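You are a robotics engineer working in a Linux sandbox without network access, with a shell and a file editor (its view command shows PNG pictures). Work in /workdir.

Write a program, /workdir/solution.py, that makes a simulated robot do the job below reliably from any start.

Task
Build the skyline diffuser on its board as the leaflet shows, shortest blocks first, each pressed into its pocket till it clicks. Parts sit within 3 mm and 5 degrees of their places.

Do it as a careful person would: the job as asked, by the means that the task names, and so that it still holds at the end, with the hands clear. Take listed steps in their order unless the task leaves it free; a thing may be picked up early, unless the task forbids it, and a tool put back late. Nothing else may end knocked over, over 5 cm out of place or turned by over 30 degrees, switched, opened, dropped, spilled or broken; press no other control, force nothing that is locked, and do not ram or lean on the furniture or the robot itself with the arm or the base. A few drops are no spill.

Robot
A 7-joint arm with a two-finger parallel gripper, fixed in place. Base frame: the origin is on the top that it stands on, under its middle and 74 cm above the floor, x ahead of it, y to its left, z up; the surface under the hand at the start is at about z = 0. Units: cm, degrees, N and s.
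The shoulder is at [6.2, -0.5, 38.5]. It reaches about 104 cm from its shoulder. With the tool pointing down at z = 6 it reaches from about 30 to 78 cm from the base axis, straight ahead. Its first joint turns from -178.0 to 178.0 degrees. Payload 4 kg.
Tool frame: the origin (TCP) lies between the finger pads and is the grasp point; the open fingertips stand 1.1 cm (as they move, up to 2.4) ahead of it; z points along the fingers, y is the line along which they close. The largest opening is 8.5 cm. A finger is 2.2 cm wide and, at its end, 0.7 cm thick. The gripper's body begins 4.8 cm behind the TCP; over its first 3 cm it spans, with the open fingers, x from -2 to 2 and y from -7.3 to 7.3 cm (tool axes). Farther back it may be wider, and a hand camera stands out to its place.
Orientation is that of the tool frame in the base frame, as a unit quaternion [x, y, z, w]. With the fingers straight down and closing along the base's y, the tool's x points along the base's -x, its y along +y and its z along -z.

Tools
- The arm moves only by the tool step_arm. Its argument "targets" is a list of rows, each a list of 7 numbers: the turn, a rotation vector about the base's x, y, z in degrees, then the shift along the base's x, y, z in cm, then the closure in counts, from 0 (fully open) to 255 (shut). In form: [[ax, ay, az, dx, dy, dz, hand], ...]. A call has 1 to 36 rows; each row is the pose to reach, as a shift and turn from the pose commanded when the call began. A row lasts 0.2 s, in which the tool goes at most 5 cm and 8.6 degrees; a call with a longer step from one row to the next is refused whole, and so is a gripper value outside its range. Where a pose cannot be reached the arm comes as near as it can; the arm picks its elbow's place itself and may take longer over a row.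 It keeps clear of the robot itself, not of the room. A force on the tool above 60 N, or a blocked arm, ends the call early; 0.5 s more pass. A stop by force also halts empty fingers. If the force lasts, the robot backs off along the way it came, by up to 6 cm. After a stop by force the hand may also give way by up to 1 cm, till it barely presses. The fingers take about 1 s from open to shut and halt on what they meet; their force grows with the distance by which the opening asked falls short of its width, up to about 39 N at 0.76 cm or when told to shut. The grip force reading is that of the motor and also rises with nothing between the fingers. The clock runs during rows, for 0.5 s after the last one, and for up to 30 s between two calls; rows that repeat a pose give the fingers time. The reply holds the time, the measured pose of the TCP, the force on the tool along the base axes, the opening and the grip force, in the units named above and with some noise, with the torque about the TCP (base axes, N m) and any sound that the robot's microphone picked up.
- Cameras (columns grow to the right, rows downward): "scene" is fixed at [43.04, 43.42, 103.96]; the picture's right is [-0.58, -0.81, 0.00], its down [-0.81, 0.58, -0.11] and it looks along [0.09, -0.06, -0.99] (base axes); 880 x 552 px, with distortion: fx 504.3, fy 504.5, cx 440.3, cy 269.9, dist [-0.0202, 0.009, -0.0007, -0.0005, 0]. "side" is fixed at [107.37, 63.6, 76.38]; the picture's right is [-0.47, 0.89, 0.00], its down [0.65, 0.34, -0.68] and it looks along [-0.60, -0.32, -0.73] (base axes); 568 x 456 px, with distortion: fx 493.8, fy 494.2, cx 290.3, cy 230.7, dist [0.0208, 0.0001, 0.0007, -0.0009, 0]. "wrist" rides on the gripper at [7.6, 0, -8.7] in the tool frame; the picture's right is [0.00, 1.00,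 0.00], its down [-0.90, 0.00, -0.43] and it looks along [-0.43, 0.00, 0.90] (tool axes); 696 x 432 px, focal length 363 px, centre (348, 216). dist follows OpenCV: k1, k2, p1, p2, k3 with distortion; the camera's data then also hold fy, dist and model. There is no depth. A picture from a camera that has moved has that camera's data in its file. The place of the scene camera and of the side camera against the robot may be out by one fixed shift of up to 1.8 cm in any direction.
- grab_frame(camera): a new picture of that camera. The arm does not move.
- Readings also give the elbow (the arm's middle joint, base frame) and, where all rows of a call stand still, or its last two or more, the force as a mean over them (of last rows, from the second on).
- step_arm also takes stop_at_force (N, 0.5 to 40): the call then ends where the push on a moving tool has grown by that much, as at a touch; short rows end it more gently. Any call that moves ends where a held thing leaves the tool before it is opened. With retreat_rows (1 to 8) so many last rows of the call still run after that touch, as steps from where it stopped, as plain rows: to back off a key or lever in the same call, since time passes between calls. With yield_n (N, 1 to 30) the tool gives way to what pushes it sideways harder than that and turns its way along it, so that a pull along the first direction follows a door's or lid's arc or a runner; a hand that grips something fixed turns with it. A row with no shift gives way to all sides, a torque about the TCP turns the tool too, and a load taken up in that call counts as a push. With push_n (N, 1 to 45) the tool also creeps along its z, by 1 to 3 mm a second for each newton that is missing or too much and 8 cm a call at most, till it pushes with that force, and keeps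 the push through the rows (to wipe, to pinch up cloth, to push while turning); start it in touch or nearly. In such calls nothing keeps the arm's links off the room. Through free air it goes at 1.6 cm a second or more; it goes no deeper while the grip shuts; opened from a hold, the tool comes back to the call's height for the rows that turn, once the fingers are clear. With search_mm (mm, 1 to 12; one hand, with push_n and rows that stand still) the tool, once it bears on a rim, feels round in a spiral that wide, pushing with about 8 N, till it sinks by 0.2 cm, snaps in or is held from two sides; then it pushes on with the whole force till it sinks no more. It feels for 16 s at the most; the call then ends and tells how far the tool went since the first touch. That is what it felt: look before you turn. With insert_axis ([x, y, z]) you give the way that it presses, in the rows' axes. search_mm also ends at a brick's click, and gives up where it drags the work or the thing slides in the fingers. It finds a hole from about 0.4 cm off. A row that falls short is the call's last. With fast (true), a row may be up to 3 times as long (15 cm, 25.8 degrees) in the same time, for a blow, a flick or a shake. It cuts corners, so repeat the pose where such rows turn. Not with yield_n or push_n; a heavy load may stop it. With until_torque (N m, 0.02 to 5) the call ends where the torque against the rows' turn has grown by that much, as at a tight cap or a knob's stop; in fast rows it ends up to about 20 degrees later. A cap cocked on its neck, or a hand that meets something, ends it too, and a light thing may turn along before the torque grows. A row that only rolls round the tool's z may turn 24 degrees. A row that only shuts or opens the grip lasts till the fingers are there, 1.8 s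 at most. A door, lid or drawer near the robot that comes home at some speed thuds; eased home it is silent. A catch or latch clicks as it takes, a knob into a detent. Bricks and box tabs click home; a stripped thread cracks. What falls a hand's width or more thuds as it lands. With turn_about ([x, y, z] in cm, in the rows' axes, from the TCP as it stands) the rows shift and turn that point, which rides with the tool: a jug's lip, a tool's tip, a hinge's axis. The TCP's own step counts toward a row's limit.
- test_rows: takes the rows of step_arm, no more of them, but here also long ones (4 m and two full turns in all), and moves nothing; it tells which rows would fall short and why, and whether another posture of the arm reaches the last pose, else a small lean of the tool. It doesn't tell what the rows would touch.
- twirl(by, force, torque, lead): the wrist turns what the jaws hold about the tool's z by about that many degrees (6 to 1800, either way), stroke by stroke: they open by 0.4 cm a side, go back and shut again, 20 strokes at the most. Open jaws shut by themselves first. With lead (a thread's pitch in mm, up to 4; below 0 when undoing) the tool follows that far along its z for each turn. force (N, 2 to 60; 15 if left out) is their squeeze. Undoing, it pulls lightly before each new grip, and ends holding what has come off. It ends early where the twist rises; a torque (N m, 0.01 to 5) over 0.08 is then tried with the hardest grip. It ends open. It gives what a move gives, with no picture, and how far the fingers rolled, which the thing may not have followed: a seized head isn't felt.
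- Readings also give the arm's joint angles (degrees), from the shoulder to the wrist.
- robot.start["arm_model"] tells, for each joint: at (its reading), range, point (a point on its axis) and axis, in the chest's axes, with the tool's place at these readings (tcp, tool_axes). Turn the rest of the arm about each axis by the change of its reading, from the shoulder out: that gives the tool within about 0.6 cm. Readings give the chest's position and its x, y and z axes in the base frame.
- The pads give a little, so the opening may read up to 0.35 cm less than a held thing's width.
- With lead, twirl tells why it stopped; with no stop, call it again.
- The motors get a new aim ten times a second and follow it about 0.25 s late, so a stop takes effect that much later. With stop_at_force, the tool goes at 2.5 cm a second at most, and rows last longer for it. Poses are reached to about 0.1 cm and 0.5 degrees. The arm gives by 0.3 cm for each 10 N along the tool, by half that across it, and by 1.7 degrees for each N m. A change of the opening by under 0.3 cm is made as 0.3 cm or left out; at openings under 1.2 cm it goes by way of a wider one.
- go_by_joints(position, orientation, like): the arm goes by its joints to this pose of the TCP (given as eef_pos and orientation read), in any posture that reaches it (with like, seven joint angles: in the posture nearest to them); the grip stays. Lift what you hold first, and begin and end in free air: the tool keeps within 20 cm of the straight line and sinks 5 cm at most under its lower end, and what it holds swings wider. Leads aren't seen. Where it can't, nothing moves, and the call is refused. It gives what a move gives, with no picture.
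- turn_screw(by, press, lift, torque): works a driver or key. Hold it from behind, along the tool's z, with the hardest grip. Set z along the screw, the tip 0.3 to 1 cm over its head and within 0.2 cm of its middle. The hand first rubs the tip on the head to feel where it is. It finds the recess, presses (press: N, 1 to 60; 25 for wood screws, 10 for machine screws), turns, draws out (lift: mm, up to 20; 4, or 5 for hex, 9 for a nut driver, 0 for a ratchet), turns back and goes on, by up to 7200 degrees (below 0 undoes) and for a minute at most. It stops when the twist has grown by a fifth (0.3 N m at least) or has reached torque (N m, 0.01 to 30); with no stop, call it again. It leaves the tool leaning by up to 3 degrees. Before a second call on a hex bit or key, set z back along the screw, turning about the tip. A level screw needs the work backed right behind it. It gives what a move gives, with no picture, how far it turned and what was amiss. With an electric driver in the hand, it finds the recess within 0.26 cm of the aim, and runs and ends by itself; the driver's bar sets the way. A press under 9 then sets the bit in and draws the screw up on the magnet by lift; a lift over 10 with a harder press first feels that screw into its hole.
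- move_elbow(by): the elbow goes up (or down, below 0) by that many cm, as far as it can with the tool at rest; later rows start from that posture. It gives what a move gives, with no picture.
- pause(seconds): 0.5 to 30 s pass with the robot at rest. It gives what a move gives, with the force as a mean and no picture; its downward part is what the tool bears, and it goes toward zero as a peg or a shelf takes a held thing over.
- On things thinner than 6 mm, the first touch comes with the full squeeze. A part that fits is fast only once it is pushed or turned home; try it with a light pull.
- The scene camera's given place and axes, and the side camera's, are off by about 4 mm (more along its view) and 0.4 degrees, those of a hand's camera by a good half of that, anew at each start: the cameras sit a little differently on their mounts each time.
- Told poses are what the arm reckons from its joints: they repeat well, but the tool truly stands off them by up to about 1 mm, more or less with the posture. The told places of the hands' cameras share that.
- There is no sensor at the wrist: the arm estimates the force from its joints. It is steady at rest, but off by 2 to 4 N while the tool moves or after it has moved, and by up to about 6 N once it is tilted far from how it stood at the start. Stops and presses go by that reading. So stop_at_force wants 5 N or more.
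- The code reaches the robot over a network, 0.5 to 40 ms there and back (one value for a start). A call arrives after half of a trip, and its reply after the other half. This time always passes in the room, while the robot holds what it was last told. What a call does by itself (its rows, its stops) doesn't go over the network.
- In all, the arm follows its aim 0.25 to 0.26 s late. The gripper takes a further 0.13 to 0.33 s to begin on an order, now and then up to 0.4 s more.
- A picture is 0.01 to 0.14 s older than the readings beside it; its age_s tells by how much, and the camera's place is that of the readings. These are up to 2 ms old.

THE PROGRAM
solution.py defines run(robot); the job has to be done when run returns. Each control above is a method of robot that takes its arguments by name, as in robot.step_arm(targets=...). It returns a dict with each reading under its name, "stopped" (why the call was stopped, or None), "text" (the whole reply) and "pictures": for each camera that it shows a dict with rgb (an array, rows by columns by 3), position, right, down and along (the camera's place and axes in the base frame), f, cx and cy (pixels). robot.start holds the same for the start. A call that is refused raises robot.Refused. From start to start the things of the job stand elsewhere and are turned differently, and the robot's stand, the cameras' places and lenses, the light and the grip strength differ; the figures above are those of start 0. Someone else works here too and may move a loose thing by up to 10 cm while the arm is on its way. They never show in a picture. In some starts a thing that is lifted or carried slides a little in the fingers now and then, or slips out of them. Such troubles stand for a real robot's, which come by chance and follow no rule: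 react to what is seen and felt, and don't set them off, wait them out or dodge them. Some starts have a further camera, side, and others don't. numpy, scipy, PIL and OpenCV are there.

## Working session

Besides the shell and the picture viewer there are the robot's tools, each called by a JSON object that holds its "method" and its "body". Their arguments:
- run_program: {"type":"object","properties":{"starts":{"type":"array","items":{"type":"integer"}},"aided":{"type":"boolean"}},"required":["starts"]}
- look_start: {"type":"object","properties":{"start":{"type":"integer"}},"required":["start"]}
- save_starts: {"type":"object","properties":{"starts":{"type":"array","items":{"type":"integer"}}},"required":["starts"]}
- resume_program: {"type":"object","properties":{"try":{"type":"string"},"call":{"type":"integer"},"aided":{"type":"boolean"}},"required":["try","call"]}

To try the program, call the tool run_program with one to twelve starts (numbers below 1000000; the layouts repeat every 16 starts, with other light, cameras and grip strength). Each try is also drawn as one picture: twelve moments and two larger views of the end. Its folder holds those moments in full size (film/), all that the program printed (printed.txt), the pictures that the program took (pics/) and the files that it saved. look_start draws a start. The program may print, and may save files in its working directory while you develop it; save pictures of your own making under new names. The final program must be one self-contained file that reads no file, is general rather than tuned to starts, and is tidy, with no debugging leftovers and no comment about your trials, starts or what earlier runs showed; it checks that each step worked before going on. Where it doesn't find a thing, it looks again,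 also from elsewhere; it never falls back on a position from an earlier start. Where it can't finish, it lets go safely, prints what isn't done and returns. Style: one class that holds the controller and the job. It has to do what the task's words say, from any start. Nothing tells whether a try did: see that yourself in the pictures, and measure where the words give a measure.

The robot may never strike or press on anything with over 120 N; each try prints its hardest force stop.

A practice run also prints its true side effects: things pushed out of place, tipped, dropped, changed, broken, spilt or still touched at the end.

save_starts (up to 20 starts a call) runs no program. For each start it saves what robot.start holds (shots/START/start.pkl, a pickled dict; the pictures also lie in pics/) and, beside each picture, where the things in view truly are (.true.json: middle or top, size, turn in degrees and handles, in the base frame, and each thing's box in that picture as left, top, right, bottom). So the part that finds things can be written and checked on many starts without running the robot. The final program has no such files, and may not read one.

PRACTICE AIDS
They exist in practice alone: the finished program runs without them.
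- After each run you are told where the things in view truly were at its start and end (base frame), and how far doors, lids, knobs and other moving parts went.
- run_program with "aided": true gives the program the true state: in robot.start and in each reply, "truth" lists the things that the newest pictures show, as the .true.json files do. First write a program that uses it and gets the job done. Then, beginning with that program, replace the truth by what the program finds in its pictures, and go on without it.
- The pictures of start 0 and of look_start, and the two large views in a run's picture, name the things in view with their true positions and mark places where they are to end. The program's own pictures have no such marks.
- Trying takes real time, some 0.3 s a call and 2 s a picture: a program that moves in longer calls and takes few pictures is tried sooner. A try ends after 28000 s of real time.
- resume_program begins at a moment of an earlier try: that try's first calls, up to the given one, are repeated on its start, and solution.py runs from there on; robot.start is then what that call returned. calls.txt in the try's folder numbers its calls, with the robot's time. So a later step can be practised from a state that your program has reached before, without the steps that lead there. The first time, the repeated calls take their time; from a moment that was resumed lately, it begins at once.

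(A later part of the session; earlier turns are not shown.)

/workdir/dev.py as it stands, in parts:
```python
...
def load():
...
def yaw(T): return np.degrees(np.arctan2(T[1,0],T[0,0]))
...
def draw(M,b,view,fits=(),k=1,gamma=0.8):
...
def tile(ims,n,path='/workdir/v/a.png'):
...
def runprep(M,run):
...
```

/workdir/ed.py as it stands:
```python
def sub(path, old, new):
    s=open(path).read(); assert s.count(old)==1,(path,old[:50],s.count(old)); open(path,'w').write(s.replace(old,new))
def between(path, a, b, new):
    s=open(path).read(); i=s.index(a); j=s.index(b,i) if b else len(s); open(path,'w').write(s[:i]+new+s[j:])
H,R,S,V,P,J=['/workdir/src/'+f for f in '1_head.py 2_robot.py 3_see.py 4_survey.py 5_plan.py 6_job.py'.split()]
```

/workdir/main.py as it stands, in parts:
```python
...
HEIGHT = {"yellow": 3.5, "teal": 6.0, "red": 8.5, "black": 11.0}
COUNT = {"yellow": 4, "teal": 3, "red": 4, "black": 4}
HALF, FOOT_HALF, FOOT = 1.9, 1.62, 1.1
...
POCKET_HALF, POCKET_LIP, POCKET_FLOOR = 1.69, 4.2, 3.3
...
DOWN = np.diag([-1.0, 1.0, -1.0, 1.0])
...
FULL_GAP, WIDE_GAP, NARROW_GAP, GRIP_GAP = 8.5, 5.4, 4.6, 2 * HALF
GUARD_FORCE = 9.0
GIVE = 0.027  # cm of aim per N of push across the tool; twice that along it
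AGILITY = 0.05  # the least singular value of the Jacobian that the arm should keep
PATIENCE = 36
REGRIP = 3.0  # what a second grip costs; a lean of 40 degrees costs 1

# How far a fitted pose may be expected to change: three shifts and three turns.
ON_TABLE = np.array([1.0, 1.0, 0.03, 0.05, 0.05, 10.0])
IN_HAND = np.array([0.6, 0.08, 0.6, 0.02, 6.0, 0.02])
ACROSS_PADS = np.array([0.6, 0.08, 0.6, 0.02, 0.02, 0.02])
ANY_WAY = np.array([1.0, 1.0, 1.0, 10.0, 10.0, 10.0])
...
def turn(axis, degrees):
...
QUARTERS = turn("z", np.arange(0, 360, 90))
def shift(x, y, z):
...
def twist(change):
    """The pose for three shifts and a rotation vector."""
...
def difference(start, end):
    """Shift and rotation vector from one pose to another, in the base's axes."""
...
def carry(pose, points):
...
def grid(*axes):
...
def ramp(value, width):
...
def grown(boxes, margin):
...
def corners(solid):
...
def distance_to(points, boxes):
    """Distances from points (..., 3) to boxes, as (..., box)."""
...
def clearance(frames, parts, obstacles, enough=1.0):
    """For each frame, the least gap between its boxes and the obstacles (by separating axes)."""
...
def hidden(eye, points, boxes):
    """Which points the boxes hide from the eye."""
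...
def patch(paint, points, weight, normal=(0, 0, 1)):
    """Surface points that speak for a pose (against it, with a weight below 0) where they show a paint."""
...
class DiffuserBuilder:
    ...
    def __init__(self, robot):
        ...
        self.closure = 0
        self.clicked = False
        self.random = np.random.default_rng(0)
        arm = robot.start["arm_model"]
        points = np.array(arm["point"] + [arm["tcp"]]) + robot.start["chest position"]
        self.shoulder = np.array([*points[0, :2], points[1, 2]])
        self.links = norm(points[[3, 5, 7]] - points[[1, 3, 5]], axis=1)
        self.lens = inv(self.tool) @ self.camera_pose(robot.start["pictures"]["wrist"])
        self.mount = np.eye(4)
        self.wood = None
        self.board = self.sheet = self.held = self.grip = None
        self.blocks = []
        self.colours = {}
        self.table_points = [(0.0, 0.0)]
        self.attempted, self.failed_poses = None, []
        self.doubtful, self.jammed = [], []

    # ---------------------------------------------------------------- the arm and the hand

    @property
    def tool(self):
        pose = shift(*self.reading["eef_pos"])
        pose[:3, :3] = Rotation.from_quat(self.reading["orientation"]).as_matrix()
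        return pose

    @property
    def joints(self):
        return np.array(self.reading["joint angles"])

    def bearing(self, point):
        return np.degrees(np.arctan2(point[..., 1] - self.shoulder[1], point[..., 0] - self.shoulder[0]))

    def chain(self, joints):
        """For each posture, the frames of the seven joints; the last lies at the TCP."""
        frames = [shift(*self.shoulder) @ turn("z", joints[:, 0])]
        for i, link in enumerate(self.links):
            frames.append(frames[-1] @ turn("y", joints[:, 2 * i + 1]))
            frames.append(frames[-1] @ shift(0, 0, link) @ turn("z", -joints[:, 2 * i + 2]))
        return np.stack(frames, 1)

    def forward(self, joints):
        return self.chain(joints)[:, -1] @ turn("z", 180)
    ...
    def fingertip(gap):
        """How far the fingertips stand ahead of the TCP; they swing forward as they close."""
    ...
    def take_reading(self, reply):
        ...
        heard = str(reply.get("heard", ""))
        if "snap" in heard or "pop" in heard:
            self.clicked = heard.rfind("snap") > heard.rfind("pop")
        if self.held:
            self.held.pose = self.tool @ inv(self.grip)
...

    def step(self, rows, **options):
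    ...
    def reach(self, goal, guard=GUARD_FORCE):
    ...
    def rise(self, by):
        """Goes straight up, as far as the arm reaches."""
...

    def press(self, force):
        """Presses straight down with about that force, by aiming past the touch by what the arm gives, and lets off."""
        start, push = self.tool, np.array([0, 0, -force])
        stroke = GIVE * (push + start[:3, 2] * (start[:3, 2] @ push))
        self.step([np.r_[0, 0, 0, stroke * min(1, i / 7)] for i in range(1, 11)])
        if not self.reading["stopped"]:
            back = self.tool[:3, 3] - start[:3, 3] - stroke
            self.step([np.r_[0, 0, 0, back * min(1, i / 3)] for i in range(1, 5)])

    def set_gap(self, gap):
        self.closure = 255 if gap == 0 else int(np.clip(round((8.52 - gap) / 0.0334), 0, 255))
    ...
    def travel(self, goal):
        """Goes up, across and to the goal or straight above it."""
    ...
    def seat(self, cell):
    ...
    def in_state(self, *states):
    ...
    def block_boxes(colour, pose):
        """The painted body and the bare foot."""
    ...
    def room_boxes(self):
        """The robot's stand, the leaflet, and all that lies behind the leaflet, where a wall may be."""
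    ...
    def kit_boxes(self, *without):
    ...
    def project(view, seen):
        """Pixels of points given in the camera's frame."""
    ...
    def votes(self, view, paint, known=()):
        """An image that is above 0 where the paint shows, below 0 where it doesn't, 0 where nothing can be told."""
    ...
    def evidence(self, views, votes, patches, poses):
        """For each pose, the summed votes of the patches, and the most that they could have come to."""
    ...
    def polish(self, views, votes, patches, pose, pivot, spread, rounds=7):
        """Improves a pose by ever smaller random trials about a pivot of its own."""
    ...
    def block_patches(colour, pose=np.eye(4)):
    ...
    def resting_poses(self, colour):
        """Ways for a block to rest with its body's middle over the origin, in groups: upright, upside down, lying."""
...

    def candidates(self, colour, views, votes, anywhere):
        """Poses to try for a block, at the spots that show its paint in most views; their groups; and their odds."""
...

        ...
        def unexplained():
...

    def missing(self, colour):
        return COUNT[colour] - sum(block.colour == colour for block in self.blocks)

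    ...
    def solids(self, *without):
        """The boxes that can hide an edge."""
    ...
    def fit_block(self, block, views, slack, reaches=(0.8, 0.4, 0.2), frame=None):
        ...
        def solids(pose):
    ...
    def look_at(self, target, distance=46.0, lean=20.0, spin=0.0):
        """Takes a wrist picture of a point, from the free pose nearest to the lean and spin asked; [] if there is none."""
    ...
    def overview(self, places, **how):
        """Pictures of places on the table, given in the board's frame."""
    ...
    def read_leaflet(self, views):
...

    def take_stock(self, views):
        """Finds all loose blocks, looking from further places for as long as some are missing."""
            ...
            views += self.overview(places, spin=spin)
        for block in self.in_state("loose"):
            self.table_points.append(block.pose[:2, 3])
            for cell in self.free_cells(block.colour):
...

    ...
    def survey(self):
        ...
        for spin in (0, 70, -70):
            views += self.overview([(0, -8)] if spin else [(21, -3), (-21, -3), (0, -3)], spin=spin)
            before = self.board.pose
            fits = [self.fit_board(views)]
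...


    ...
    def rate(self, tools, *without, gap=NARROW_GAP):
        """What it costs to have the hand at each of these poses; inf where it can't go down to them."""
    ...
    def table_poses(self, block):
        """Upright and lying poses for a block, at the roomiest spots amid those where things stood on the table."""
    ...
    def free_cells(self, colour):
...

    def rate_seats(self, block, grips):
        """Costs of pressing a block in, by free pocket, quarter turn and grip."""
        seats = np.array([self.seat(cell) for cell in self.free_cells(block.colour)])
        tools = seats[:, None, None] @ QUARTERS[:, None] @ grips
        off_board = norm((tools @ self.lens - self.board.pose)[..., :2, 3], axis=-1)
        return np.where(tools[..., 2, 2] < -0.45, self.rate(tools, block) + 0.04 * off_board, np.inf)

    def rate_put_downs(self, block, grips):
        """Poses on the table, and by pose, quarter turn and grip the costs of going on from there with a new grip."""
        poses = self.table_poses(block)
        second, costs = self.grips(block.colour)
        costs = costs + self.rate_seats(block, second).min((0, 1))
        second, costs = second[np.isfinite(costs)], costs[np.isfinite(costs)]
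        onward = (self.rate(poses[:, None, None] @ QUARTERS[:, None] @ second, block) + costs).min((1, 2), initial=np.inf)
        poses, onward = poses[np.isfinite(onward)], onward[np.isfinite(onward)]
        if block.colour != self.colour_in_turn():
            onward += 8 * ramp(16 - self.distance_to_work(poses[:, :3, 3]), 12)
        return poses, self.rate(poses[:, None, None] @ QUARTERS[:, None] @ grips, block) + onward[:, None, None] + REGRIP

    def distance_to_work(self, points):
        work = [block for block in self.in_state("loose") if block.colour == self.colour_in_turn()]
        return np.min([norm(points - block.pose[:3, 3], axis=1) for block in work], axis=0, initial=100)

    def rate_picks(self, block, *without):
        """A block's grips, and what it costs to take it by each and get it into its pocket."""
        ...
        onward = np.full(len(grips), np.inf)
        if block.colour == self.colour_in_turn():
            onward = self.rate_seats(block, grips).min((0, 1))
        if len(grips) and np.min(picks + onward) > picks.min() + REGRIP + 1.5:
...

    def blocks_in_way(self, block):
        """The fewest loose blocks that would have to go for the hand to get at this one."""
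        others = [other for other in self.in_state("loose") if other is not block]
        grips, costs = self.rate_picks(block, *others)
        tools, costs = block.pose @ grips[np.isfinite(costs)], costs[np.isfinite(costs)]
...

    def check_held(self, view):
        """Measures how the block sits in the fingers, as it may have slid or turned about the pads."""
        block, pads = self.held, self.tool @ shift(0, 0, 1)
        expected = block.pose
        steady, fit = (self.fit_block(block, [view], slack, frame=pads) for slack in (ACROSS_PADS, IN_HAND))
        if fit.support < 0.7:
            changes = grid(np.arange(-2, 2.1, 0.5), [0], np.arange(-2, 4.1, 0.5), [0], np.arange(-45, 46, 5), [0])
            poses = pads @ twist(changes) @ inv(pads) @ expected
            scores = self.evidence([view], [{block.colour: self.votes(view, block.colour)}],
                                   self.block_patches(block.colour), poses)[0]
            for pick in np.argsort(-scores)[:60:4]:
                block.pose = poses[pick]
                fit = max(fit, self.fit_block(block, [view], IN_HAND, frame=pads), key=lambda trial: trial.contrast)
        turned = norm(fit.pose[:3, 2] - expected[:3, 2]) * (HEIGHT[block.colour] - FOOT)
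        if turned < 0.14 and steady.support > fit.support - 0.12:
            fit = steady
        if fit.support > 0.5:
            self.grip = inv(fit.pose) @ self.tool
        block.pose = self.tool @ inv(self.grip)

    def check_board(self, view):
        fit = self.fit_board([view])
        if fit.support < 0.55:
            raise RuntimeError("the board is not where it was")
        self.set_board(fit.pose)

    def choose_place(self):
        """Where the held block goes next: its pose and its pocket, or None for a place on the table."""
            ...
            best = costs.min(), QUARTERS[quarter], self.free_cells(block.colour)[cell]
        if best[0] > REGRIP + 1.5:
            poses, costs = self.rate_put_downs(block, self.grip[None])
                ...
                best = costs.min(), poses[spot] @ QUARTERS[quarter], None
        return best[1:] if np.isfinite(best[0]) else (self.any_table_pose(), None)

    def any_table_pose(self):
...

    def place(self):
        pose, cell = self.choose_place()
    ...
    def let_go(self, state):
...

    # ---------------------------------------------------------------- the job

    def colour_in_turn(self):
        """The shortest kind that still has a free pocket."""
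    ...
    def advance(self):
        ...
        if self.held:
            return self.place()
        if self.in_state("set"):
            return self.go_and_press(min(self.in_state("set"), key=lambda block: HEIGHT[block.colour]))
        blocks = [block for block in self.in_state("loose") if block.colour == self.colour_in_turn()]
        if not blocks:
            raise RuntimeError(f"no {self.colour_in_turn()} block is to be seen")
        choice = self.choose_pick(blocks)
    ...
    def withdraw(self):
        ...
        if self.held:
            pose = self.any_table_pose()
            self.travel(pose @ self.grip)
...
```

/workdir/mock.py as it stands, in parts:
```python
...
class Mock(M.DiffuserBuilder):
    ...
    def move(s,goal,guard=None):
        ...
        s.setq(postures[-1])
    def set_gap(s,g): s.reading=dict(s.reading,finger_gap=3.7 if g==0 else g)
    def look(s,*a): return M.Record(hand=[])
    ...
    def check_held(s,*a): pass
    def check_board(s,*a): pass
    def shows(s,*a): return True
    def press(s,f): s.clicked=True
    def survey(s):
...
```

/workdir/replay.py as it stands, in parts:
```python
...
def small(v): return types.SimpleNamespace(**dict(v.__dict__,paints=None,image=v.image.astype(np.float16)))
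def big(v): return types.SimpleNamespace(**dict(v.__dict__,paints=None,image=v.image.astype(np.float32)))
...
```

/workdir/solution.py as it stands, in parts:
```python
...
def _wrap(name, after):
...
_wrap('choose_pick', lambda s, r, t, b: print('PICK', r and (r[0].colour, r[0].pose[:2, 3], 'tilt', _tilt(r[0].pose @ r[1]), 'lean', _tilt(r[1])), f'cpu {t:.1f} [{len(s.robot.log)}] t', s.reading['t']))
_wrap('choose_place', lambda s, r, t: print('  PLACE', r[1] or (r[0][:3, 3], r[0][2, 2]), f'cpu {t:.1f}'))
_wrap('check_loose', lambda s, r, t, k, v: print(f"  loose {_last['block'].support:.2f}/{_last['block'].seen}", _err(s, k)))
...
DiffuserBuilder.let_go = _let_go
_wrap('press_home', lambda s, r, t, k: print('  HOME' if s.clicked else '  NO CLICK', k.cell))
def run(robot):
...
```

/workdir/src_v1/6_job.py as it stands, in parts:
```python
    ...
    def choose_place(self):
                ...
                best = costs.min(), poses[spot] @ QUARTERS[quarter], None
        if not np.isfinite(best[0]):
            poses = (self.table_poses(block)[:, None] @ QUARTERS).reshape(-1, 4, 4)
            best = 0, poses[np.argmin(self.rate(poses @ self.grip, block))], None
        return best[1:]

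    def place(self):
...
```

```bash
cd /workdir && rm -rf src_v2 && cp -r src src_v2 && python - <<'E'
from ed import *
sub(H,'''GIVE = 0.027  # cm of aim per N of push across the tool; twice that along it
''','''GIVE_OUT, GIVE_UP = 0.015, 0.056  # cm by which the arm gives for each N from below
''')
sub(R,'''        self.clicked = False
        self.random''','''        self.clicked = self.popped = False
        self.random''') if False else None
s=open(H).read()+open(R).read()
for f in (H,R):
    t=open(f).read()
    if 'self.clicked = False\n' in t: sub(f,'self.clicked = False\n','self.clicked = self.popped = False\n')
sub(R,'''        if "snap" in heard or "pop" in heard:
            self.clicked = heard.rfind("snap") > heard.rfind("pop")
''','''        self.clicked |= "snap" in heard
        self.popped |= "pop" in heard
''')
between(R,'    def press(self, force):','    def set_gap','''    def press(self, force):
        """Presses straight down with about that force, by aiming past the touch by what the arm gives, and lets off."""
        start = self.tool[:3, 3]
        stroke = -force * turn("z", self.bearing(start))[:3, :3] @ (GIVE_OUT, 0, GIVE_UP)
        self.step([np.r_[0, 0, 0, stroke * min(1, i / 7)] for i in range(1, 11)])
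        if not self.reading["stopped"]:
            back = self.tool[:3, 3] - start - stroke
            self.step([np.r_[0, 0, 0, back * min(1, i / 3)] for i in range(1, 5)])

''')

between(P,'    def rate_seats(self','    def distance_to_work','''    def rate_seats(self, block, grips):
        """Costs of setting a block in, by free pocket, quarter turn and grip. A leaning hand is a last resort."""
        seats = np.array([self.seat(cell) for cell in self.free_cells(block.colour)])
        tools = seats[:, None, None] @ QUARTERS[:, None] @ grips
        off_board = norm((tools @ self.lens - self.board.pose)[..., :2, 3], axis=-1)
        leaning = np.interp(-tools[..., 2, 2], [0.45, 0.46, 0.9, 0.93], [np.inf, 4 * REGRIP, 4 * REGRIP, 0])
        return self.rate(tools, block) + 0.04 * off_board + leaning

    def rate_put_downs(self, block, grips):
        """Poses on the table, and by pose, quarter turn and grip the costs of going on from there with new grips."""
        poses = self.table_poses(block)
        later, costs = self.grips(block.colour)
        visits = self.rate(poses[:, None, None] @ QUARTERS[:, None] @ later, block).min(1)
        to_go = self.rate_seats(block, later).min((0, 1))
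        for _ in range(3):
            onward = REGRIP + np.minimum(np.min(visits + costs + to_go, axis=1), DEAD_END)
            to_go = np.minimum(to_go, np.min(visits + onward[:, None], axis=0, initial=np.inf))
        if block.colour != self.colour_in_turn():
            onward += 8 * ramp(16 - self.distance_to_work(poses[:, :3, 3]), 12)
        return poses, self.rate(poses[:, None, None] @ QUARTERS[:, None] @ grips, block) + onward[:, None, None]

''')
between(P,'    def rate_picks(self','    def blocks_in_way','''    def rate_picks(self, block, regrip, *without):
        """A block's grips, and what it costs to take it by each and get it into its pocket."""
        grips, costs = self.grips(block.colour)
        picks = self.rate(block.pose @ QUARTERS[:, None] @ grips, block, *without) + costs
        some = np.isfinite(picks).any(0)
        grips, picks = grips[some], picks[:, some]
        onward = np.full(len(grips), np.inf)
        if block.colour == self.colour_in_turn():
            onward = self.rate_seats(block, grips).min((0, 1))
        if regrip and len(grips):
            onward = np.minimum(onward, self.rate_put_downs(block, grips)[1].min((0, 1), initial=np.inf))
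        return (QUARTERS[:, None] @ grips).reshape(-1, 4, 4), (picks + onward).ravel()

    def choose_pick(self, blocks):
        """The cheapest of these blocks to take and its grip, or None."""
        best, choice = np.inf, None
        for regrip in (False, True):
            for block in blocks:
                grips, costs = self.rate_picks(block, regrip)
                if len(costs) and costs.min() + 0.5 * block.moves < best:
                    best, choice = costs.min() + 0.5 * block.moves, (block, grips[np.argmin(costs)])
            if best < REGRIP + 2:
                break
        return choice

''')
sub(P,'grips, costs = self.rate_picks(block, *others)','grips, costs = self.rate_picks(block, True, *others)')
sub(H,'''REGRIP = 3.0  # what a second grip costs; a lean of 40 degrees costs 1
''','''REGRIP = 3.0  # what a further grip costs; a lean of 40 degrees costs 1
DEAD_END = 40.0  # what it costs to put a block down where no way on is known
''')

between(J,'    def check_held(self','    def check_board','''    def check_held(self, view):
        """Measures how the block sits in the fingers, as it may have slid or turned about the pads."""
        block, pads = self.held, self.tool @ shift(0, 0, 1)
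        expected = block.pose

        def refit(pose, slack, reaches=(0.8, 0.4, 0.2)):
            block.pose = pose
            return self.fit_block(block, [view], slack, reaches, pads)

        steady = refit(expected, ACROSS_PADS)
        fits = [refit(steady.pose, IN_HAND, (0.3, 0.2, 0.15)), refit(expected, IN_HAND)]
        if max(fit.support for fit in fits) < 0.8:
            changes = grid(np.arange(-2, 2.1, 0.5), [0], np.arange(-2, 4.1, 0.5), [0], np.arange(-45, 46, 5), [0])
            poses = pads @ twist(changes) @ inv(pads) @ expected
            scores = self.evidence([view], [{block.colour: self.votes(view, block.colour)}],
                                   self.block_patches(block.colour), poses)[0]
            fits += [refit(pose, IN_HAND) for pose in poses[np.argsort(-scores)[:60:4]]]
        fit = max(fits, key=lambda trial: trial.contrast)
        if steady.contrast > 0.85 * fit.contrast and steady.support > fit.support - 0.08:
            fit = steady
        if fit.support > 0.5:
            self.grip = inv(fit.pose) @ self.tool
        block.pose = self.tool @ inv(self.grip)

''')
between(J,'        self.clicked = False\n        for search','    # ---------------------------------------------------------------- the job','''        self.clicked = False
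        if self.sink() > 0.4:
            self.press(16)
            if self.sink() > POCKET_LIP - POCKET_FLOOR - 0.1:
                self.step(np.zeros((5, 6)), push_n=14, search_mm=3, insert_axis=[0, 0, -1])
                if self.sink() > POCKET_LIP - POCKET_FLOOR - 0.1:
                    raise RuntimeError(f"the {block.colour} block did not go into its pocket")
        self.let_go("set")
        block.cell, block.pose = cell, self.seat(cell)
        touch = self.touching(block, turn("z", np.degrees(np.arctan2(-self.tool[0, 1], self.tool[1, 1]))) @ DOWN)
        if self.tool[2, 2] < -0.9 and self.rate(touch[None], block, gap=0)[0] < 5:
            self.press_home(block, touch)

    def sink(self):
        """Lowers the held block till it bears on something. Returns its height over the pockets' floors."""
        self.move(shift(0, 0, POCKET_FLOOR - 0.2 - self.held.pose[2, 3]) @ self.tool, guard=7)
        return self.held.pose[2, 3] - POCKET_FLOOR

    def touching(self, block, tools):
        """The tool's poses, shifted till the shut fingertips rest on the middle of the block's top."""
        tips = tools @ shift(np.clip(-10 * tools[..., 2, 0], -1.1, 1.1), 0, self.fingertip(0))
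        return shift(*(carry(block.pose, [(0, 0, HEIGHT[block.colour])])[0] - tips[..., :3, 3]).T) @ tools

    def choose_touch(self, block):
        """The tool's pose for pressing a block that stands in its pocket, upright if it can be; or None."""
        spin, lean = grid(np.arange(0, 360, 15), [0, 5, 10, 20]).T
        touches = self.touching(block, turn("z", spin) @ turn("y", lean) @ DOWN)
        costs = self.rate(touches, block, gap=0) + lean
        return touches[np.argmin(costs)] if np.isfinite(costs.min()) else None

    def press_home(self, block, touch):
        """Presses the block under the hand into its pocket with the shut fingertips, till it clicks."""
        self.set_gap(0)
        for force in (30, 30, 36, 42):
            self.reach(shift(0, 0, 1.6) @ touch)
            self.move(shift(0, 0, -0.4) @ touch, guard=7)
            standing_out = self.tool[2, 3] - touch[2, 3]
            if -0.3 < standing_out < FOOT - 0.1:
                self.press(force if standing_out < 0.4 else 0.6 * force)
                standing_out = self.tool[2, 3] - touch[2, 3]
            if self.clicked or not -0.3 < standing_out < FOOT - 0.1:
                break
        self.rise(2)
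        if not -0.3 < standing_out < (0.5 if self.clicked else 0.2):
            block.state = "loose"
            self.jammed.append(block.cell)
            raise RuntimeError(f"the {block.colour} block does not sit in its pocket")
        block.state = "seated"

    def go_and_press(self, block):
        """Goes to a block that stands in its pocket but has not clicked, and presses it."""
        self.attempted = self.choose_touch(block)
        if self.attempted is None:
            raise RuntimeError(f"the hand can't get at the {block.colour} block in its pocket")
        self.set_gap(FULL_GAP)
        self.travel(self.attempted)
        view = self.look()
        self.check_board(view)
        if not self.shows(block, view):
            block.state = "loose"
            raise RuntimeError(f"the {block.colour} block does not stand in its pocket")
        self.clicked = False
        self.press_home(block, self.touching(block, self.attempted))

''')
sub(J,'''            return self.place()
''','''            return self.place()
        if self.popped:
            self.popped = False
            for block in self.in_state("seated"):
                block.state = "seated" if self.choose_touch(block) is None else "set"
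''')
sub(J,'''        if best[0] > REGRIP + 1.5:''','''        if best[0] > REGRIP + 2:''')
between(J,'        return best[1:] if np.isfinite','    def place(self','''        if not np.isfinite(best[0]):
            raise RuntimeError(f"there is no place to put the {block.colour} block down")
        return best[1:]

''')
sub(J,'def choose_place(self):','def choose_place(self, may_seat=True):')
sub(J,'''        if block.colour == self.colour_in_turn():
            costs = self.rate_seats''','''        if may_seat and block.colour == self.colour_in_turn():
            costs = self.rate_seats''')
sub(J,'pose = self.any_table_pose()','pose = self.choose_place(may_seat=False)[0]')
sub('/workdir/tail.txt',"_wrap('choose_place', lambda s, r, t: print","_wrap('choose_place', lambda s, r, t, **k: print")
sub('/workdir/tail.txt',"_wrap('press_home', lambda s, r, t, k: print","_wrap('press_home', lambda s, r, t, k, T: print")
E
sed -i 's/    def press(s,f): s.clicked=True/    def press(s,f): s.clicked=True/' mock.py
(timeout 550 python mock.py 0 '[0]' '[0,1,2,3,4,5,6,7]' > a.txt 2>&1 &  timeout 550 python mock.py 0 '[0]' '[8,9,10,11,12,13,14,15]' > b.txt 2>&1; wait); cat a.txt b.txt
```

```text
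0 0 15 13s  y y y y38>Tu38 y t t15>Tl15 t30~2>Tu60 t0~2>0 t0>Tl0 t30~4>Tu60 t0~2>0 r r r r23>23 b b b15>15 b8>8  
1 0 15 7s  y y y15>15 y15~4~4>15 t t8>8 t23~6~2>23 r r r8>8 r15>Tl15 r30~2>Tu60 r8~2>8 b b15>15 b b  
2 0 15 9s  y y y15>15 y30>Tu30 y t t t8>8 r r r8>8 r23>Tl23 r30~2>Tu60 r0~2>0 b15>15 b8>8 b8>8 b30~2>Tu60 b0~2>0  
3 0 15 4s  y y y23>23 t0>Tu0 y t t t8>8 r r8>8 r15>15 r23>23 b b8>8 b b  
4 0 15 4s  y y y23~4~2>23 b8>Tu8 y8>8 t t t r r r15>15 r15>15 b b b b8>8  
5 0 15 14s  y8>8 y8>8 y y t t15>Tl15 t60~6~6>Tu30 t b8>Tu8 t0>Tl0 t30~2>Tu60 t8~2>8 r r r15>15 r30>Tu30 r b b b b  
6 0 15 8s  y y y y38~4~6>Tu38 y t t15>15 t60~6~6>Tu30 t r r r r15>15 b b8>8 b b8>8  
7 0 15 13s  y8>8 y y15>15 y68~4>Tu68 y0~4>0 t t8>Tl8 t23~4>Tl23 t60~6~4>Tu30 t8>8 b0>Tu0 t23~6>Tu68 t0~6>0 r r r8>8 r23~2>Tu68 r0~2>0 b8>8 b b b30~2>Tu60 b0~2>0  
8 0 15 5s  y y y15>15 y15>15 t8>8 t15>15 b0>Tu0 t r r r8>8 r15>15 b b b b23>23  
9 0 15 3s  y y15>15 y r0>Tu0 y8>8 t t8>8 t15>15 r r r r23>23 b b b b15>15  
10 0 15 5s  y y y15>15 y t t t8>8 r r r b15>Tu15 r15>15 b b b b  
11 0 15 6s  y y8>8 y8>8 b8>Tu8 y8>8 t t b0>Tu0 t r r r r15>15 b b8>8 b b  
12 0 15 6s  y8>8 y y y t t t r r8>8 r15>15 r23>23 b b b8>8 b60~2~6>Tu30 b  
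13 0 15 2s  y y8>8 y y23>23 t8>8 t t8>8 r r r15>15 r15>15 b b b8>8 b  
14 0 15 5s  y8>8 y y y23>23 t t8>8 t60>Tu30 t r r r15>15 r38~2>Tu38 r b b b b15>15  
15 0 15 12s  y y8>8 y b15>Tu15 y15>15 t t0>Tl0 t15>Tu75 t0~2>0 b0>Tu0 t0>Tl0 t60~6~6>Tu30 t r r8>8 r8>8 r15>15 b b b b  
```

```bash
cd /workdir && python - <<'E'
from ed import *
sub(J,'''        if steady.contrast > 0.85 * fit.contrast and steady.support > fit.support - 0.08:
''','''        turned = norm(difference(steady.pose, fit.pose)[1])
        if steady.contrast > 0.95 * fit.contrast or (turned < 2 and steady.support > fit.support - 0.1):
''')
between(S,'    def candidates(self','    def missing(self','''    def unexplained(self, colour, views):
        """The votes for a colour, but for those that the blocks of the model account for."""
        known = [self.block_boxes(colour, block.pose)[0] for block in self.blocks if block.colour == colour]
        return [{colour: self.votes(view, colour, grown(known, 0.1))} for view in views]

    def painted_spots(self, colour, views, votes, levels):
        """Free spots round the board that show a paint in most views, the likeliest first, and their odds."""
        spots = grid(np.arange(-50, 51), np.arange(-40, 41), levels)
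        odds = 1 - 0.7 * ramp(np.max(np.abs(spots[:, :2]) - (36, 30), axis=1), 10)
        spots = carry(self.board.pose, spots)
        total, most = self.evidence(views, votes, [patch(colour, np.zeros((1, 3)), 1.0)], shift(*spots.T))
        good = np.nonzero(total > np.maximum(0.45 * most, 0.4))[0]
        good = good[distance_to(spots[good], self.room_boxes() + self.solids()).min(1) > 1]
        good = good[np.argsort(-(total * odds)[good])[:500]]
        return spots[good], odds[good]

    def find_blocks(self, colour, views):
        """Adds the blocks of a colour that rest on the table and that the model lacks."""
        top, patches, groups = HEIGHT[colour], self.block_patches(colour), self.resting_poses(colour)
        pivot, spread = (0, 0, (top + FOOT) / 2), np.array([0.5, 0.5, 0, 0, 0, 7])
        votes = self.unexplained(colour, views)
        wide = [{colour: cv2.dilate(vote[colour], np.ones((7, 7)))} for vote in votes]
        spots, odds = self.painted_spots(colour, views, wide, [HALF])
        poses = (shift(*spots.T[:2], 0)[:, None] @ np.concatenate(groups)).reshape(-1, 4, 4)
        kinds = np.concatenate([np.full(len(group), kind) for kind, group in enumerate(groups)])
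        kinds, odds = np.tile(kinds, len(spots)), np.repeat(odds, len(kinds))
        scores = self.evidence(views, votes, patches, poses)[0]
        middles = carry(poses, [pivot])[:, 0]
        for _ in range(self.missing(colour) + 10):
            if not self.missing(colour) or not len(poses) or np.max(scores * odds) < 3:
                return
            near = norm(middles[:, :2] - middles[np.argmax(scores * odds), :2], axis=1) < 2 + top / 3
            ranks = scores * odds * near
            picks = [np.argmax(ranks * (kinds == kind)) for kind in set(kinds[ranks > 3])]
            trials = [self.polish(views, votes, patches, poses[pick], pivot, spread) for pick in picks]
            block = self.confirm(colour, trials, views, ON_TABLE)
            if block:
                self.blocks.append(block)
                votes = self.unexplained(colour, views)
                stale = (scores > 3) & (norm(middles - block.pose[:3, 3], axis=1) < 25)
                scores[stale] = self.evidence(views, votes, patches, poses[stale])[0]
            else:
                for pick in picks:
                    odds[(kinds == kinds[pick]) & (norm(middles - middles[pick], axis=1) < 3)] = 0

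    def spot_stray(self, colour, views, ruled_out, around=None):
        """The middle of the likeliest heap of a paint that no block accounts for, or None."""
        votes = [{colour: cv2.GaussianBlur(vote[colour], (0, 0), 5)} for vote in self.unexplained(colour, views)]
        spots = self.painted_spots(colour, views, votes, np.arange(2, 18))[0]
        for spot in ruled_out:
            spots = spots[norm(spots - spot, axis=1) > 6]
        if around is not None:
            spots = spots[norm(spots - around, axis=1) < 9]
        if len(spots):
            heap = spots[norm(spots - spots[0], axis=1) < 1 + HEIGHT[colour] * 0.7]
            return heap[:int(2 * HEIGHT[colour])].mean(0)

    def find_stray(self, colour, views, spot):
        """The block whose middle is near a spot, in whatever way it has come to rest there; or None."""
        pivot, patches = (0, 0, (HEIGHT[colour] + FOOT) / 2), self.block_patches(colour)
        votes = self.unexplained(colour, views)
        steps = np.arange(0.5, 70)
        turns = (turn("z", 137.5 * steps) @ turn("y", np.degrees(np.arccos(steps / 70))))[:, None]
        turns = (turns @ turn("z", np.arange(0, 90, 18))).reshape(-1, 4, 4) @ shift(0, 0, -pivot[2])
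        middles = np.tile(spot, (len(turns), 1))
        for stride in (1.2, 0.7, 0.4):
            tried = middles[:, None] + stride * np.r_[np.zeros((1, 3)), np.eye(3), -np.eye(3), grid(*[(-0.7, 0.7)] * 3)]
            poses = shift(*np.moveaxis(tried, 2, 0)) @ turns[:, None]
            scores = self.evidence(views, votes, patches, poses.reshape(-1, 4, 4))[0].reshape(len(turns), -1)
            middles = tried[np.arange(len(turns)), np.argmax(scores, axis=1)]
        poses = (shift(*middles.T) @ turns)[np.argsort(-scores.max(1))[:12]]
        spread = np.array([0.3, 0.3, 0.3, 6, 6, 6])
        return self.confirm(colour, [self.polish(views, votes, patches, pose, pivot, spread, 4) for pose in poses],
                            views, ANY_WAY)

    def confirm(self, colour, trials, views, slack):
        """Of trial poses, the block whose edges show best and that has room, if any. Either end may be the foot."""
        best, found = 0, None
        body, obstacles = grown(self.block_boxes(colour, np.eye(4))[:1], -0.5), self.obstacles()
        for trial in trials:
            if trial.share < 0.45 or trial.total < 0.5 * max(other.total for other in trials):
                continue
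            flipped = trial.pose @ shift(0, 0, HEIGHT[colour] + FOOT) @ turn("x", 180)
            for pose in (trial.pose,) if slack is ON_TABLE and abs(flipped[2, 2]) > 0.5 else (trial.pose, flipped):
                block = Record(colour=colour, pose=pose, state="loose", cell=None, slack=slack, moves=0)
                fit = self.fit_block(block, views, slack)
                block.pose = fit.pose
                score = fit.contrast * (1.1 if fit.pose[2, 2] > 0.9 else 1)
                if fit.support > 0.6 and fit.seen > 25 and score > best and clearance(fit.pose[None], body, obstacles) > 0:
                    best, found = score, block
        return found

''')
E
cat > synth.py <<'E'
from replay import *
from numpy.linalg import inv,norm
from scipy.spatial.transform import Rotation as Rot
BASE={'yellow':(1.08,1.1,.42),'teal':(.38,.82,1.02),'red':(1.0,.6,.68),'black':(.36,.45,.62),'wood':(1.1,1.12,1.05)}
def paste(M,b,v,col,P,rng):
    eye=b.eye(v); parts=b.block_boxes(col,P); px=np.vstack([b.project(v,M.carry(inv(eye),M.corners(s))) for s in parts])
    lo=np.maximum(px.min(0).astype(int)-3,0); hi=np.minimum(px.max(0).astype(int)+4,v.image.shape[1::-1])
    if (hi-lo<2).any(): return
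    X,Y=np.meshgrid(np.arange(lo[0]*2,hi[0]*2)/2-.25,np.arange(lo[1]*2,hi[1]*2)/2-.25)
    d=np.stack([(X-v.centre[0])/v.focal[0],(Y-v.centre[1])/v.focal[1],X*0+1],-1).reshape(-1,3)@eye[:3,:3].T
    best=np.full(len(d),np.inf); rgb=np.zeros((len(d),3))
    for (T,h),c in zip(parts,(col,'wood')):
        o=inv(T)[:3]@np.r_[eye[:3,3],1]; r=d@T[:3,:3]+1e-9; a,c2=(-h-o)/r,(h-o)/r; mn=np.minimum(a,c2); t=mn.max(1); ok=(t<np.maximum(a,c2).min(1))&(t<best)
        k=mn.argmax(1); n=-np.sign(r[np.arange(len(d)),k])[:,None]*T[:3,:3].T[k]
        sh=.58+.42*n[:,2]+.08*n[:,0]; best[ok]=t[ok]; rgb[ok]=(b.wood*BASE[c]*np.maximum(sh,.3)[:,None])[ok]
    ok=np.isfinite(best); ok[ok]=~M.hidden(eye[:3,3],eye[:3,3]+d[ok]*best[ok,None],b.solids()+v.hand)
    sz=tuple(int(x) for x in hi-lo); al=cv2.resize(ok.reshape(X.shape).astype(np.float32),sz,interpolation=cv2.INTER_AREA); im=cv2.resize((rgb*ok[:,None]).reshape(X.shape+(3,)).astype(np.float32),sz,interpolation=cv2.INTER_AREA)
    al,im=cv2.GaussianBlur(al,(0,0),.9)[...,None],cv2.GaussianBlur(im,(0,0),.9)
    roi=v.image[lo[1]:hi[1],lo[0]:hi[0]]; roi[:]=roi*(1-al)+im+al*rng.normal(size=roi.shape)*1.2; v.paints=None
def stray_pose(M,b,col,rng):
    h=M.HEIGHT[col]; R=np.eye(4); k=rng.integers(3)
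    R[:3,:3]=Rot.random(random_state=rng).as_matrix() if k==0 else (M.turn('z',rng.uniform(0,360))@M.turn('y',rng.choice([0,19,90,90,180]) if k==1 else rng.uniform(50,130)))[:3,:3]
    P=b.board.pose@M.shift(*rng.uniform(-9,9,2),0)@R@M.shift(0,0,-h/2)
    Z=M.shift(0,0,np.arange(0,20,.1))@P
    return Z[np.argmax(M.clearance(Z,b.block_boxes(col,np.eye(4)),b.kit_boxes())>-.1)]
if __name__=='__main__':
  M=load(); rng=np.random.default_rng(int(sys.argv[1])); ims=[]
  for run in sys.argv[2:]:
    b,V0=runprep(M,run); b.read_leaflet(V0); b.take_stock(V0); B=list(b.blocks); V0=[small(v) for v in V0]
    for col in list(M.HEIGHT)*2:
        b.blocks=list(B); V=[big(v) for v in V0]; P=stray_pose(M,b,col,rng); mid=M.carry(P,[(0,0,(M.HEIGHT[col]+1.1)/2)])[0]
        for v in V: paste(M,b,v,col,P,rng)
        M.COUNT[col]+=1; t=time.time()
        b.find_blocks(col,V[:3]); wrong=len(b.blocks)>15; b.blocks=list(B)
        s0=b.spot_stray(col,V[:3],[]); s1=b.spot_stray(col,V,[],s0) if s0 is not None else None
        k=b.find_stray(col,V[3:]+V[:3],s1) if s1 is not None else None; M.COUNT[col]-=1
        e=None
        if k:
            D=inv(P)@k.pose; e=(round(norm(M.carry(k.pose,[(0,0,(M.HEIGHT[col]+1.1)/2)])[0]-mid),2),round(np.degrees(np.arccos(np.clip(D[2,2],-1,1)))),round((yaw(D)+45)%90-45),round(b.fit_block(k,V,M.ANY_WAY).support,2))
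        print(run,col,f'tilt {np.degrees(np.arccos(P[2,2])):.0f} z {mid[2]:.1f}','TABLE!'*wrong,None if s0 is None else (s0-mid).round(1),None if s1 is None else (s1-mid).round(1),e and tuple(map(float,e)),f'{time.time()-t:.0f}s',flush=True)
        ims.append(draw(M,b,V[3])[::2,::2])
  tile(ims[:8],4)
E
(timeout 500 python synth.py 1 010_start23 009_start0 > a.txt 2>&1 & timeout 500 python synth.py 2 010_start31 009_start13 > b.txt 2>&1; wait); cat a.txt b.txt
```

```text
Traceback (most recent call last):
  File "/workdir/synth.py", line 29, in <module>
    b,V0=runprep(M,run); b.read_leaflet(V0); b.take_stock(V0); B=list(b.blocks); V0=[small(v) for v in V0]
                                             ~~~~~~~~~~~~^^^^
  File "/workdir/main.py", line 965, in take_stock
    self.find_blocks(colour, views, anywhere)
    ~~~~~~~~~~~~~~~~^^^^^^^^^^^^^^^^^^^^^^^^^
TypeError: DiffuserBuilder.find_blocks() takes 3 positional arguments but 4 were given
Traceback (most recent call last):
  File "/workdir/synth.py", line 29, in <module>
    b,V0=runprep(M,run); b.read_leaflet(V0); b.take_stock(V0); B=list(b.blocks); V0=[small(v) for v in V0]
                                             ~~~~~~~~~~~~^^^^
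  File "/workdir/main.py", line 965, in take_stock
    self.find_blocks(colour, views, anywhere)
    ~~~~~~~~~~~~~~~~^^^^^^^^^^^^^^^^^^^^^^^^^
TypeError: DiffuserBuilder.find_blocks() takes 3 positional arguments but 4 were given
```

View /workdir/v/a.png

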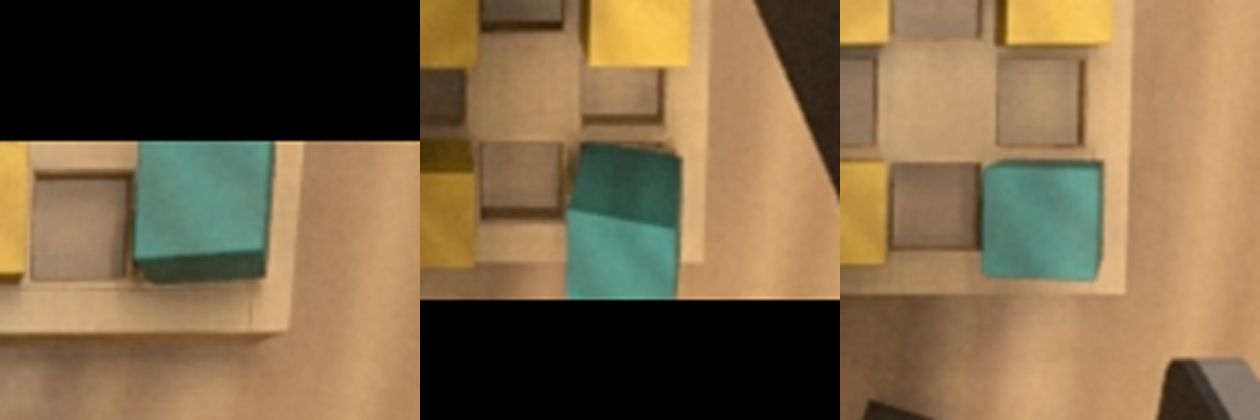

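```bash
cd /workdir && python - <<'E'
from ed import *
between(V,'    def take_stock(self','        for block in self.in_state("loose"):\n            self.table_points','''    def inspect(self, colour, views, spot):
        """Looks at a spot from three sides, and adds the block of that colour if there is one."""
        close = [view for side in (-120, 0, 120) for view in self.look_at(spot, 33, 0, side)]
        views += close
        missing = self.missing(colour)
        self.find_blocks(colour, views)
        if close and self.missing(colour) == missing:
            spot = self.spot_stray(colour, views, [], spot)
            block = spot is not None and self.find_stray(colour, close + views[:3], spot)
            self.blocks += [block] if block else []

    def take_stock(self, views):
        """Finds all loose blocks, looking closer and from further places for as long as some are missing."""
        self.blocks, inspected = self.in_state("held", "set", "seated"), []
        for places, spin in (([], 0), ([(17, -14), (-17, -14)], 50), ([(17, 8), (-17, 8)], -50),
                             ([(36, -3), (-36, -3)], 0), ([(0, -22)], 0)):
            views += self.overview(places, spin=spin)
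            for colour in filter(self.missing, reversed(HEIGHT)):
                self.find_blocks(colour, views)
            for colour in filter(self.missing, HEIGHT):
                spot = self.spot_stray(colour, views, [spot for paint, spot in inspected if paint == colour])
                if spot is not None and len(inspected) < 4:
                    inspected.append((colour, spot))
                    self.inspect(colour, views, spot)
            if not any(map(self.missing, HEIGHT)):
                break
''')
sub(V,'''            views += self.overview([(0, -8)] if spin else [(21, -3), (-21, -3), (0, -3)], spin=spin)
''','''            places = [(0, -8)] if spin else [(21, -3), (-21, -3), (0, -3)]
            views += self.overview(places, spin=spin + self.random.uniform(-15, 15))
''')
E
(timeout 500 python synth.py 1 010_start23 009_start0 > a.txt 2>&1 & timeout 500 python synth.py 2 010_start31 009_start13 > b.txt 2>&1; wait); cat a.txt b.txt
```

```text
010_start23 yellow tilt 90 z 6.4  [0.4 0.3 1.3] [0.4 0.3 0.9] (0.0, 0.0, 0.0, 0.89) 5s
010_start23 teal tilt 53 z 7.9  [ 0.3  0.2 -0.6] [ 0.5  0.6 -0.8] (0.0, 0.0, 0.0, 0.84) 5s
010_start23 red tilt 125 z 8.1  [-0.9  0.5  0.6] [-1.1  0.6 -0.4] (0.0, 0.0, 0.0, 0.72) 5s
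010_start23 black tilt 48 z 10.2  [ 0.6 -0.9 -3.4] [ 0.6 -0.1 -2.6] (0.01, 0.0, 0.0, 0.7) 6s
010_start23 yellow tilt 79 z 6.6  [-0.1  0.1  0.7] [-0.1  0.1  0.7] (0.01, 0.0, 0.0, 0.93) 4s
010_start23 teal tilt 94 z 6.5  [ 0.3 -0.4  0.9] [ 0.2 -0.5  0.4] (0.0, 0.0, 0.0, 0.95) 5s
010_start23 red tilt 98 z 7.6  [-0.1 -0.2 -0.3] [ 0.2  0.1 -0.3] (0.0, 0.0, 0.0, 0.66) 7s
010_start23 black tilt 81 z 7.3  [ 1.6  0.6 -0.1] [ 1.2  0.6 -0.6] (0.0, 0.0, 0.0, 0.96) 10s
Traceback (most recent call last):
  File "/workdir/synth.py", line 29, in <module>
    b,V0=runprep(M,run); b.read_leaflet(V0); b.take_stock(V0); B=list(b.blocks); V0=[small(v) for v in V0]
                         ~~~~~~~~~~~~~~^^^^
  File "/workdir/main.py", line 953, in read_leaflet
    views += self.look_at(target, 40, spin=spin)
             ~~~~~~~~~~~~^^^^^^^^^^^^^^^^^^^^^^^
  File "/workdir/main.py", line 892, in look_at
    self.travel(poses[pick])
    ~~~~~~~~~~~^^^^^^^^^^^^^
  File "/workdir/main.py", line 407, in travel
    self.follow(postures)
    ~~~~~~~~~~~^^^^^^^^^^
  File "/workdir/main.py", line 341, in follow
    self.take_reading(self.robot.go_by_joints(position=pose[:3, 3].tolist(),
                      ^^^^^^^^^^^^^^^^^^^^^^^
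AttributeError: 'types.SimpleNamespace' object has no attribute 'go_by_joints'
010_start31 yellow tilt 115 z 6.8  [ 0.3 -0.7  1.4] [ 0.6 -0.7  1.2] (0.0, 0.0, 0.0, 0.82) 4s
010_start31 teal tilt 68 z 7.7  [ 0.2  0.1 -0.6] [ 0.   0.1 -1.1] (0.0, 0.0, 0.0, 0.89) 4s
010_start31 red tilt 80 z 7.8  [ 0.5  0.6 -1.1] [-0.5 -0.4 -0.8] (0.0, 0.0, 0.0, 0.78) 4s
010_start31 black tilt 79 z 7.3  [ 0.2  0.4 -0.2] [ 0.8 -0.6 -1. ] (0.0, 0.0, 0.0, 0.92) 8s
010_start31 yellow tilt 180 z 5.7  [-10.2 -22.3   4.2] [-10.3 -23.1   5.2] None 4s
010_start31 teal tilt 94 z 6.5  [-0.4 -0.2  1.1] [-0.5  0.2  0.9] (0.0, 0.0, 0.0, 0.79) 4s
010_start31 red tilt 128 z 8.2  [ 1.1 -0.7 -0.6] [ 1.2 -0.5 -0.1] (0.0, 0.0, 0.0, 0.76) 5s
010_start31 black tilt 90 z 10.4  [-0.2  0.1 -2.6] [-1.7  0.8 -2.1] (0.0, 0.0, 0.0, 0.88) 6s
009_start13 yellow tilt 104 z 6.6  [0.1 0.4 1.6] [0.3 0.4 1.6] (0.01, 0.0, 0.0, 0.8) 3s
009_start13 teal tilt 113 z 7.6  [-0.1  0.5 -0. ] [-0.2  0.2 -0.7] (0.0, 0.0, 0.0, 0.81) 5s
009_start13 red tilt 0 z 9.3  [ 0.  -0.1 -0.7] [-0.  -0.2 -1.5] (0.0, 0.0, 0.0, 0.93) 6s
009_start13 black tilt 70 z 11.4  [-0.3 -0.4 -6. ] [ 1.2  0.5 -3.7] (0.0, 0.0, 0.0, 0.89) 6s
009_start13 yellow tilt 106 z 7.1  [ 0.5 -0.3  0.9] [ 0.5 -0.3  0.9] (0.0, 0.0, 0.0, 0.86) 4s
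009_start13 teal tilt 180 z 6.9  [-12.8 -13.2   3.7] [-13.4 -14.1   4.1] None 3s
009_start13 red tilt 120 z 8.6  [ 0.3  1.2 -1.1] [-0.   0.9 -1.9] (0.01, 0.0, 0.0, 0.78) 6s
009_start13 black tilt 36 z 10.7  [-0.2  0.3 -1. ] [-0.8 -1.  -2.6] (0.0, 0.0, 0.0, 0.91) 6s
```

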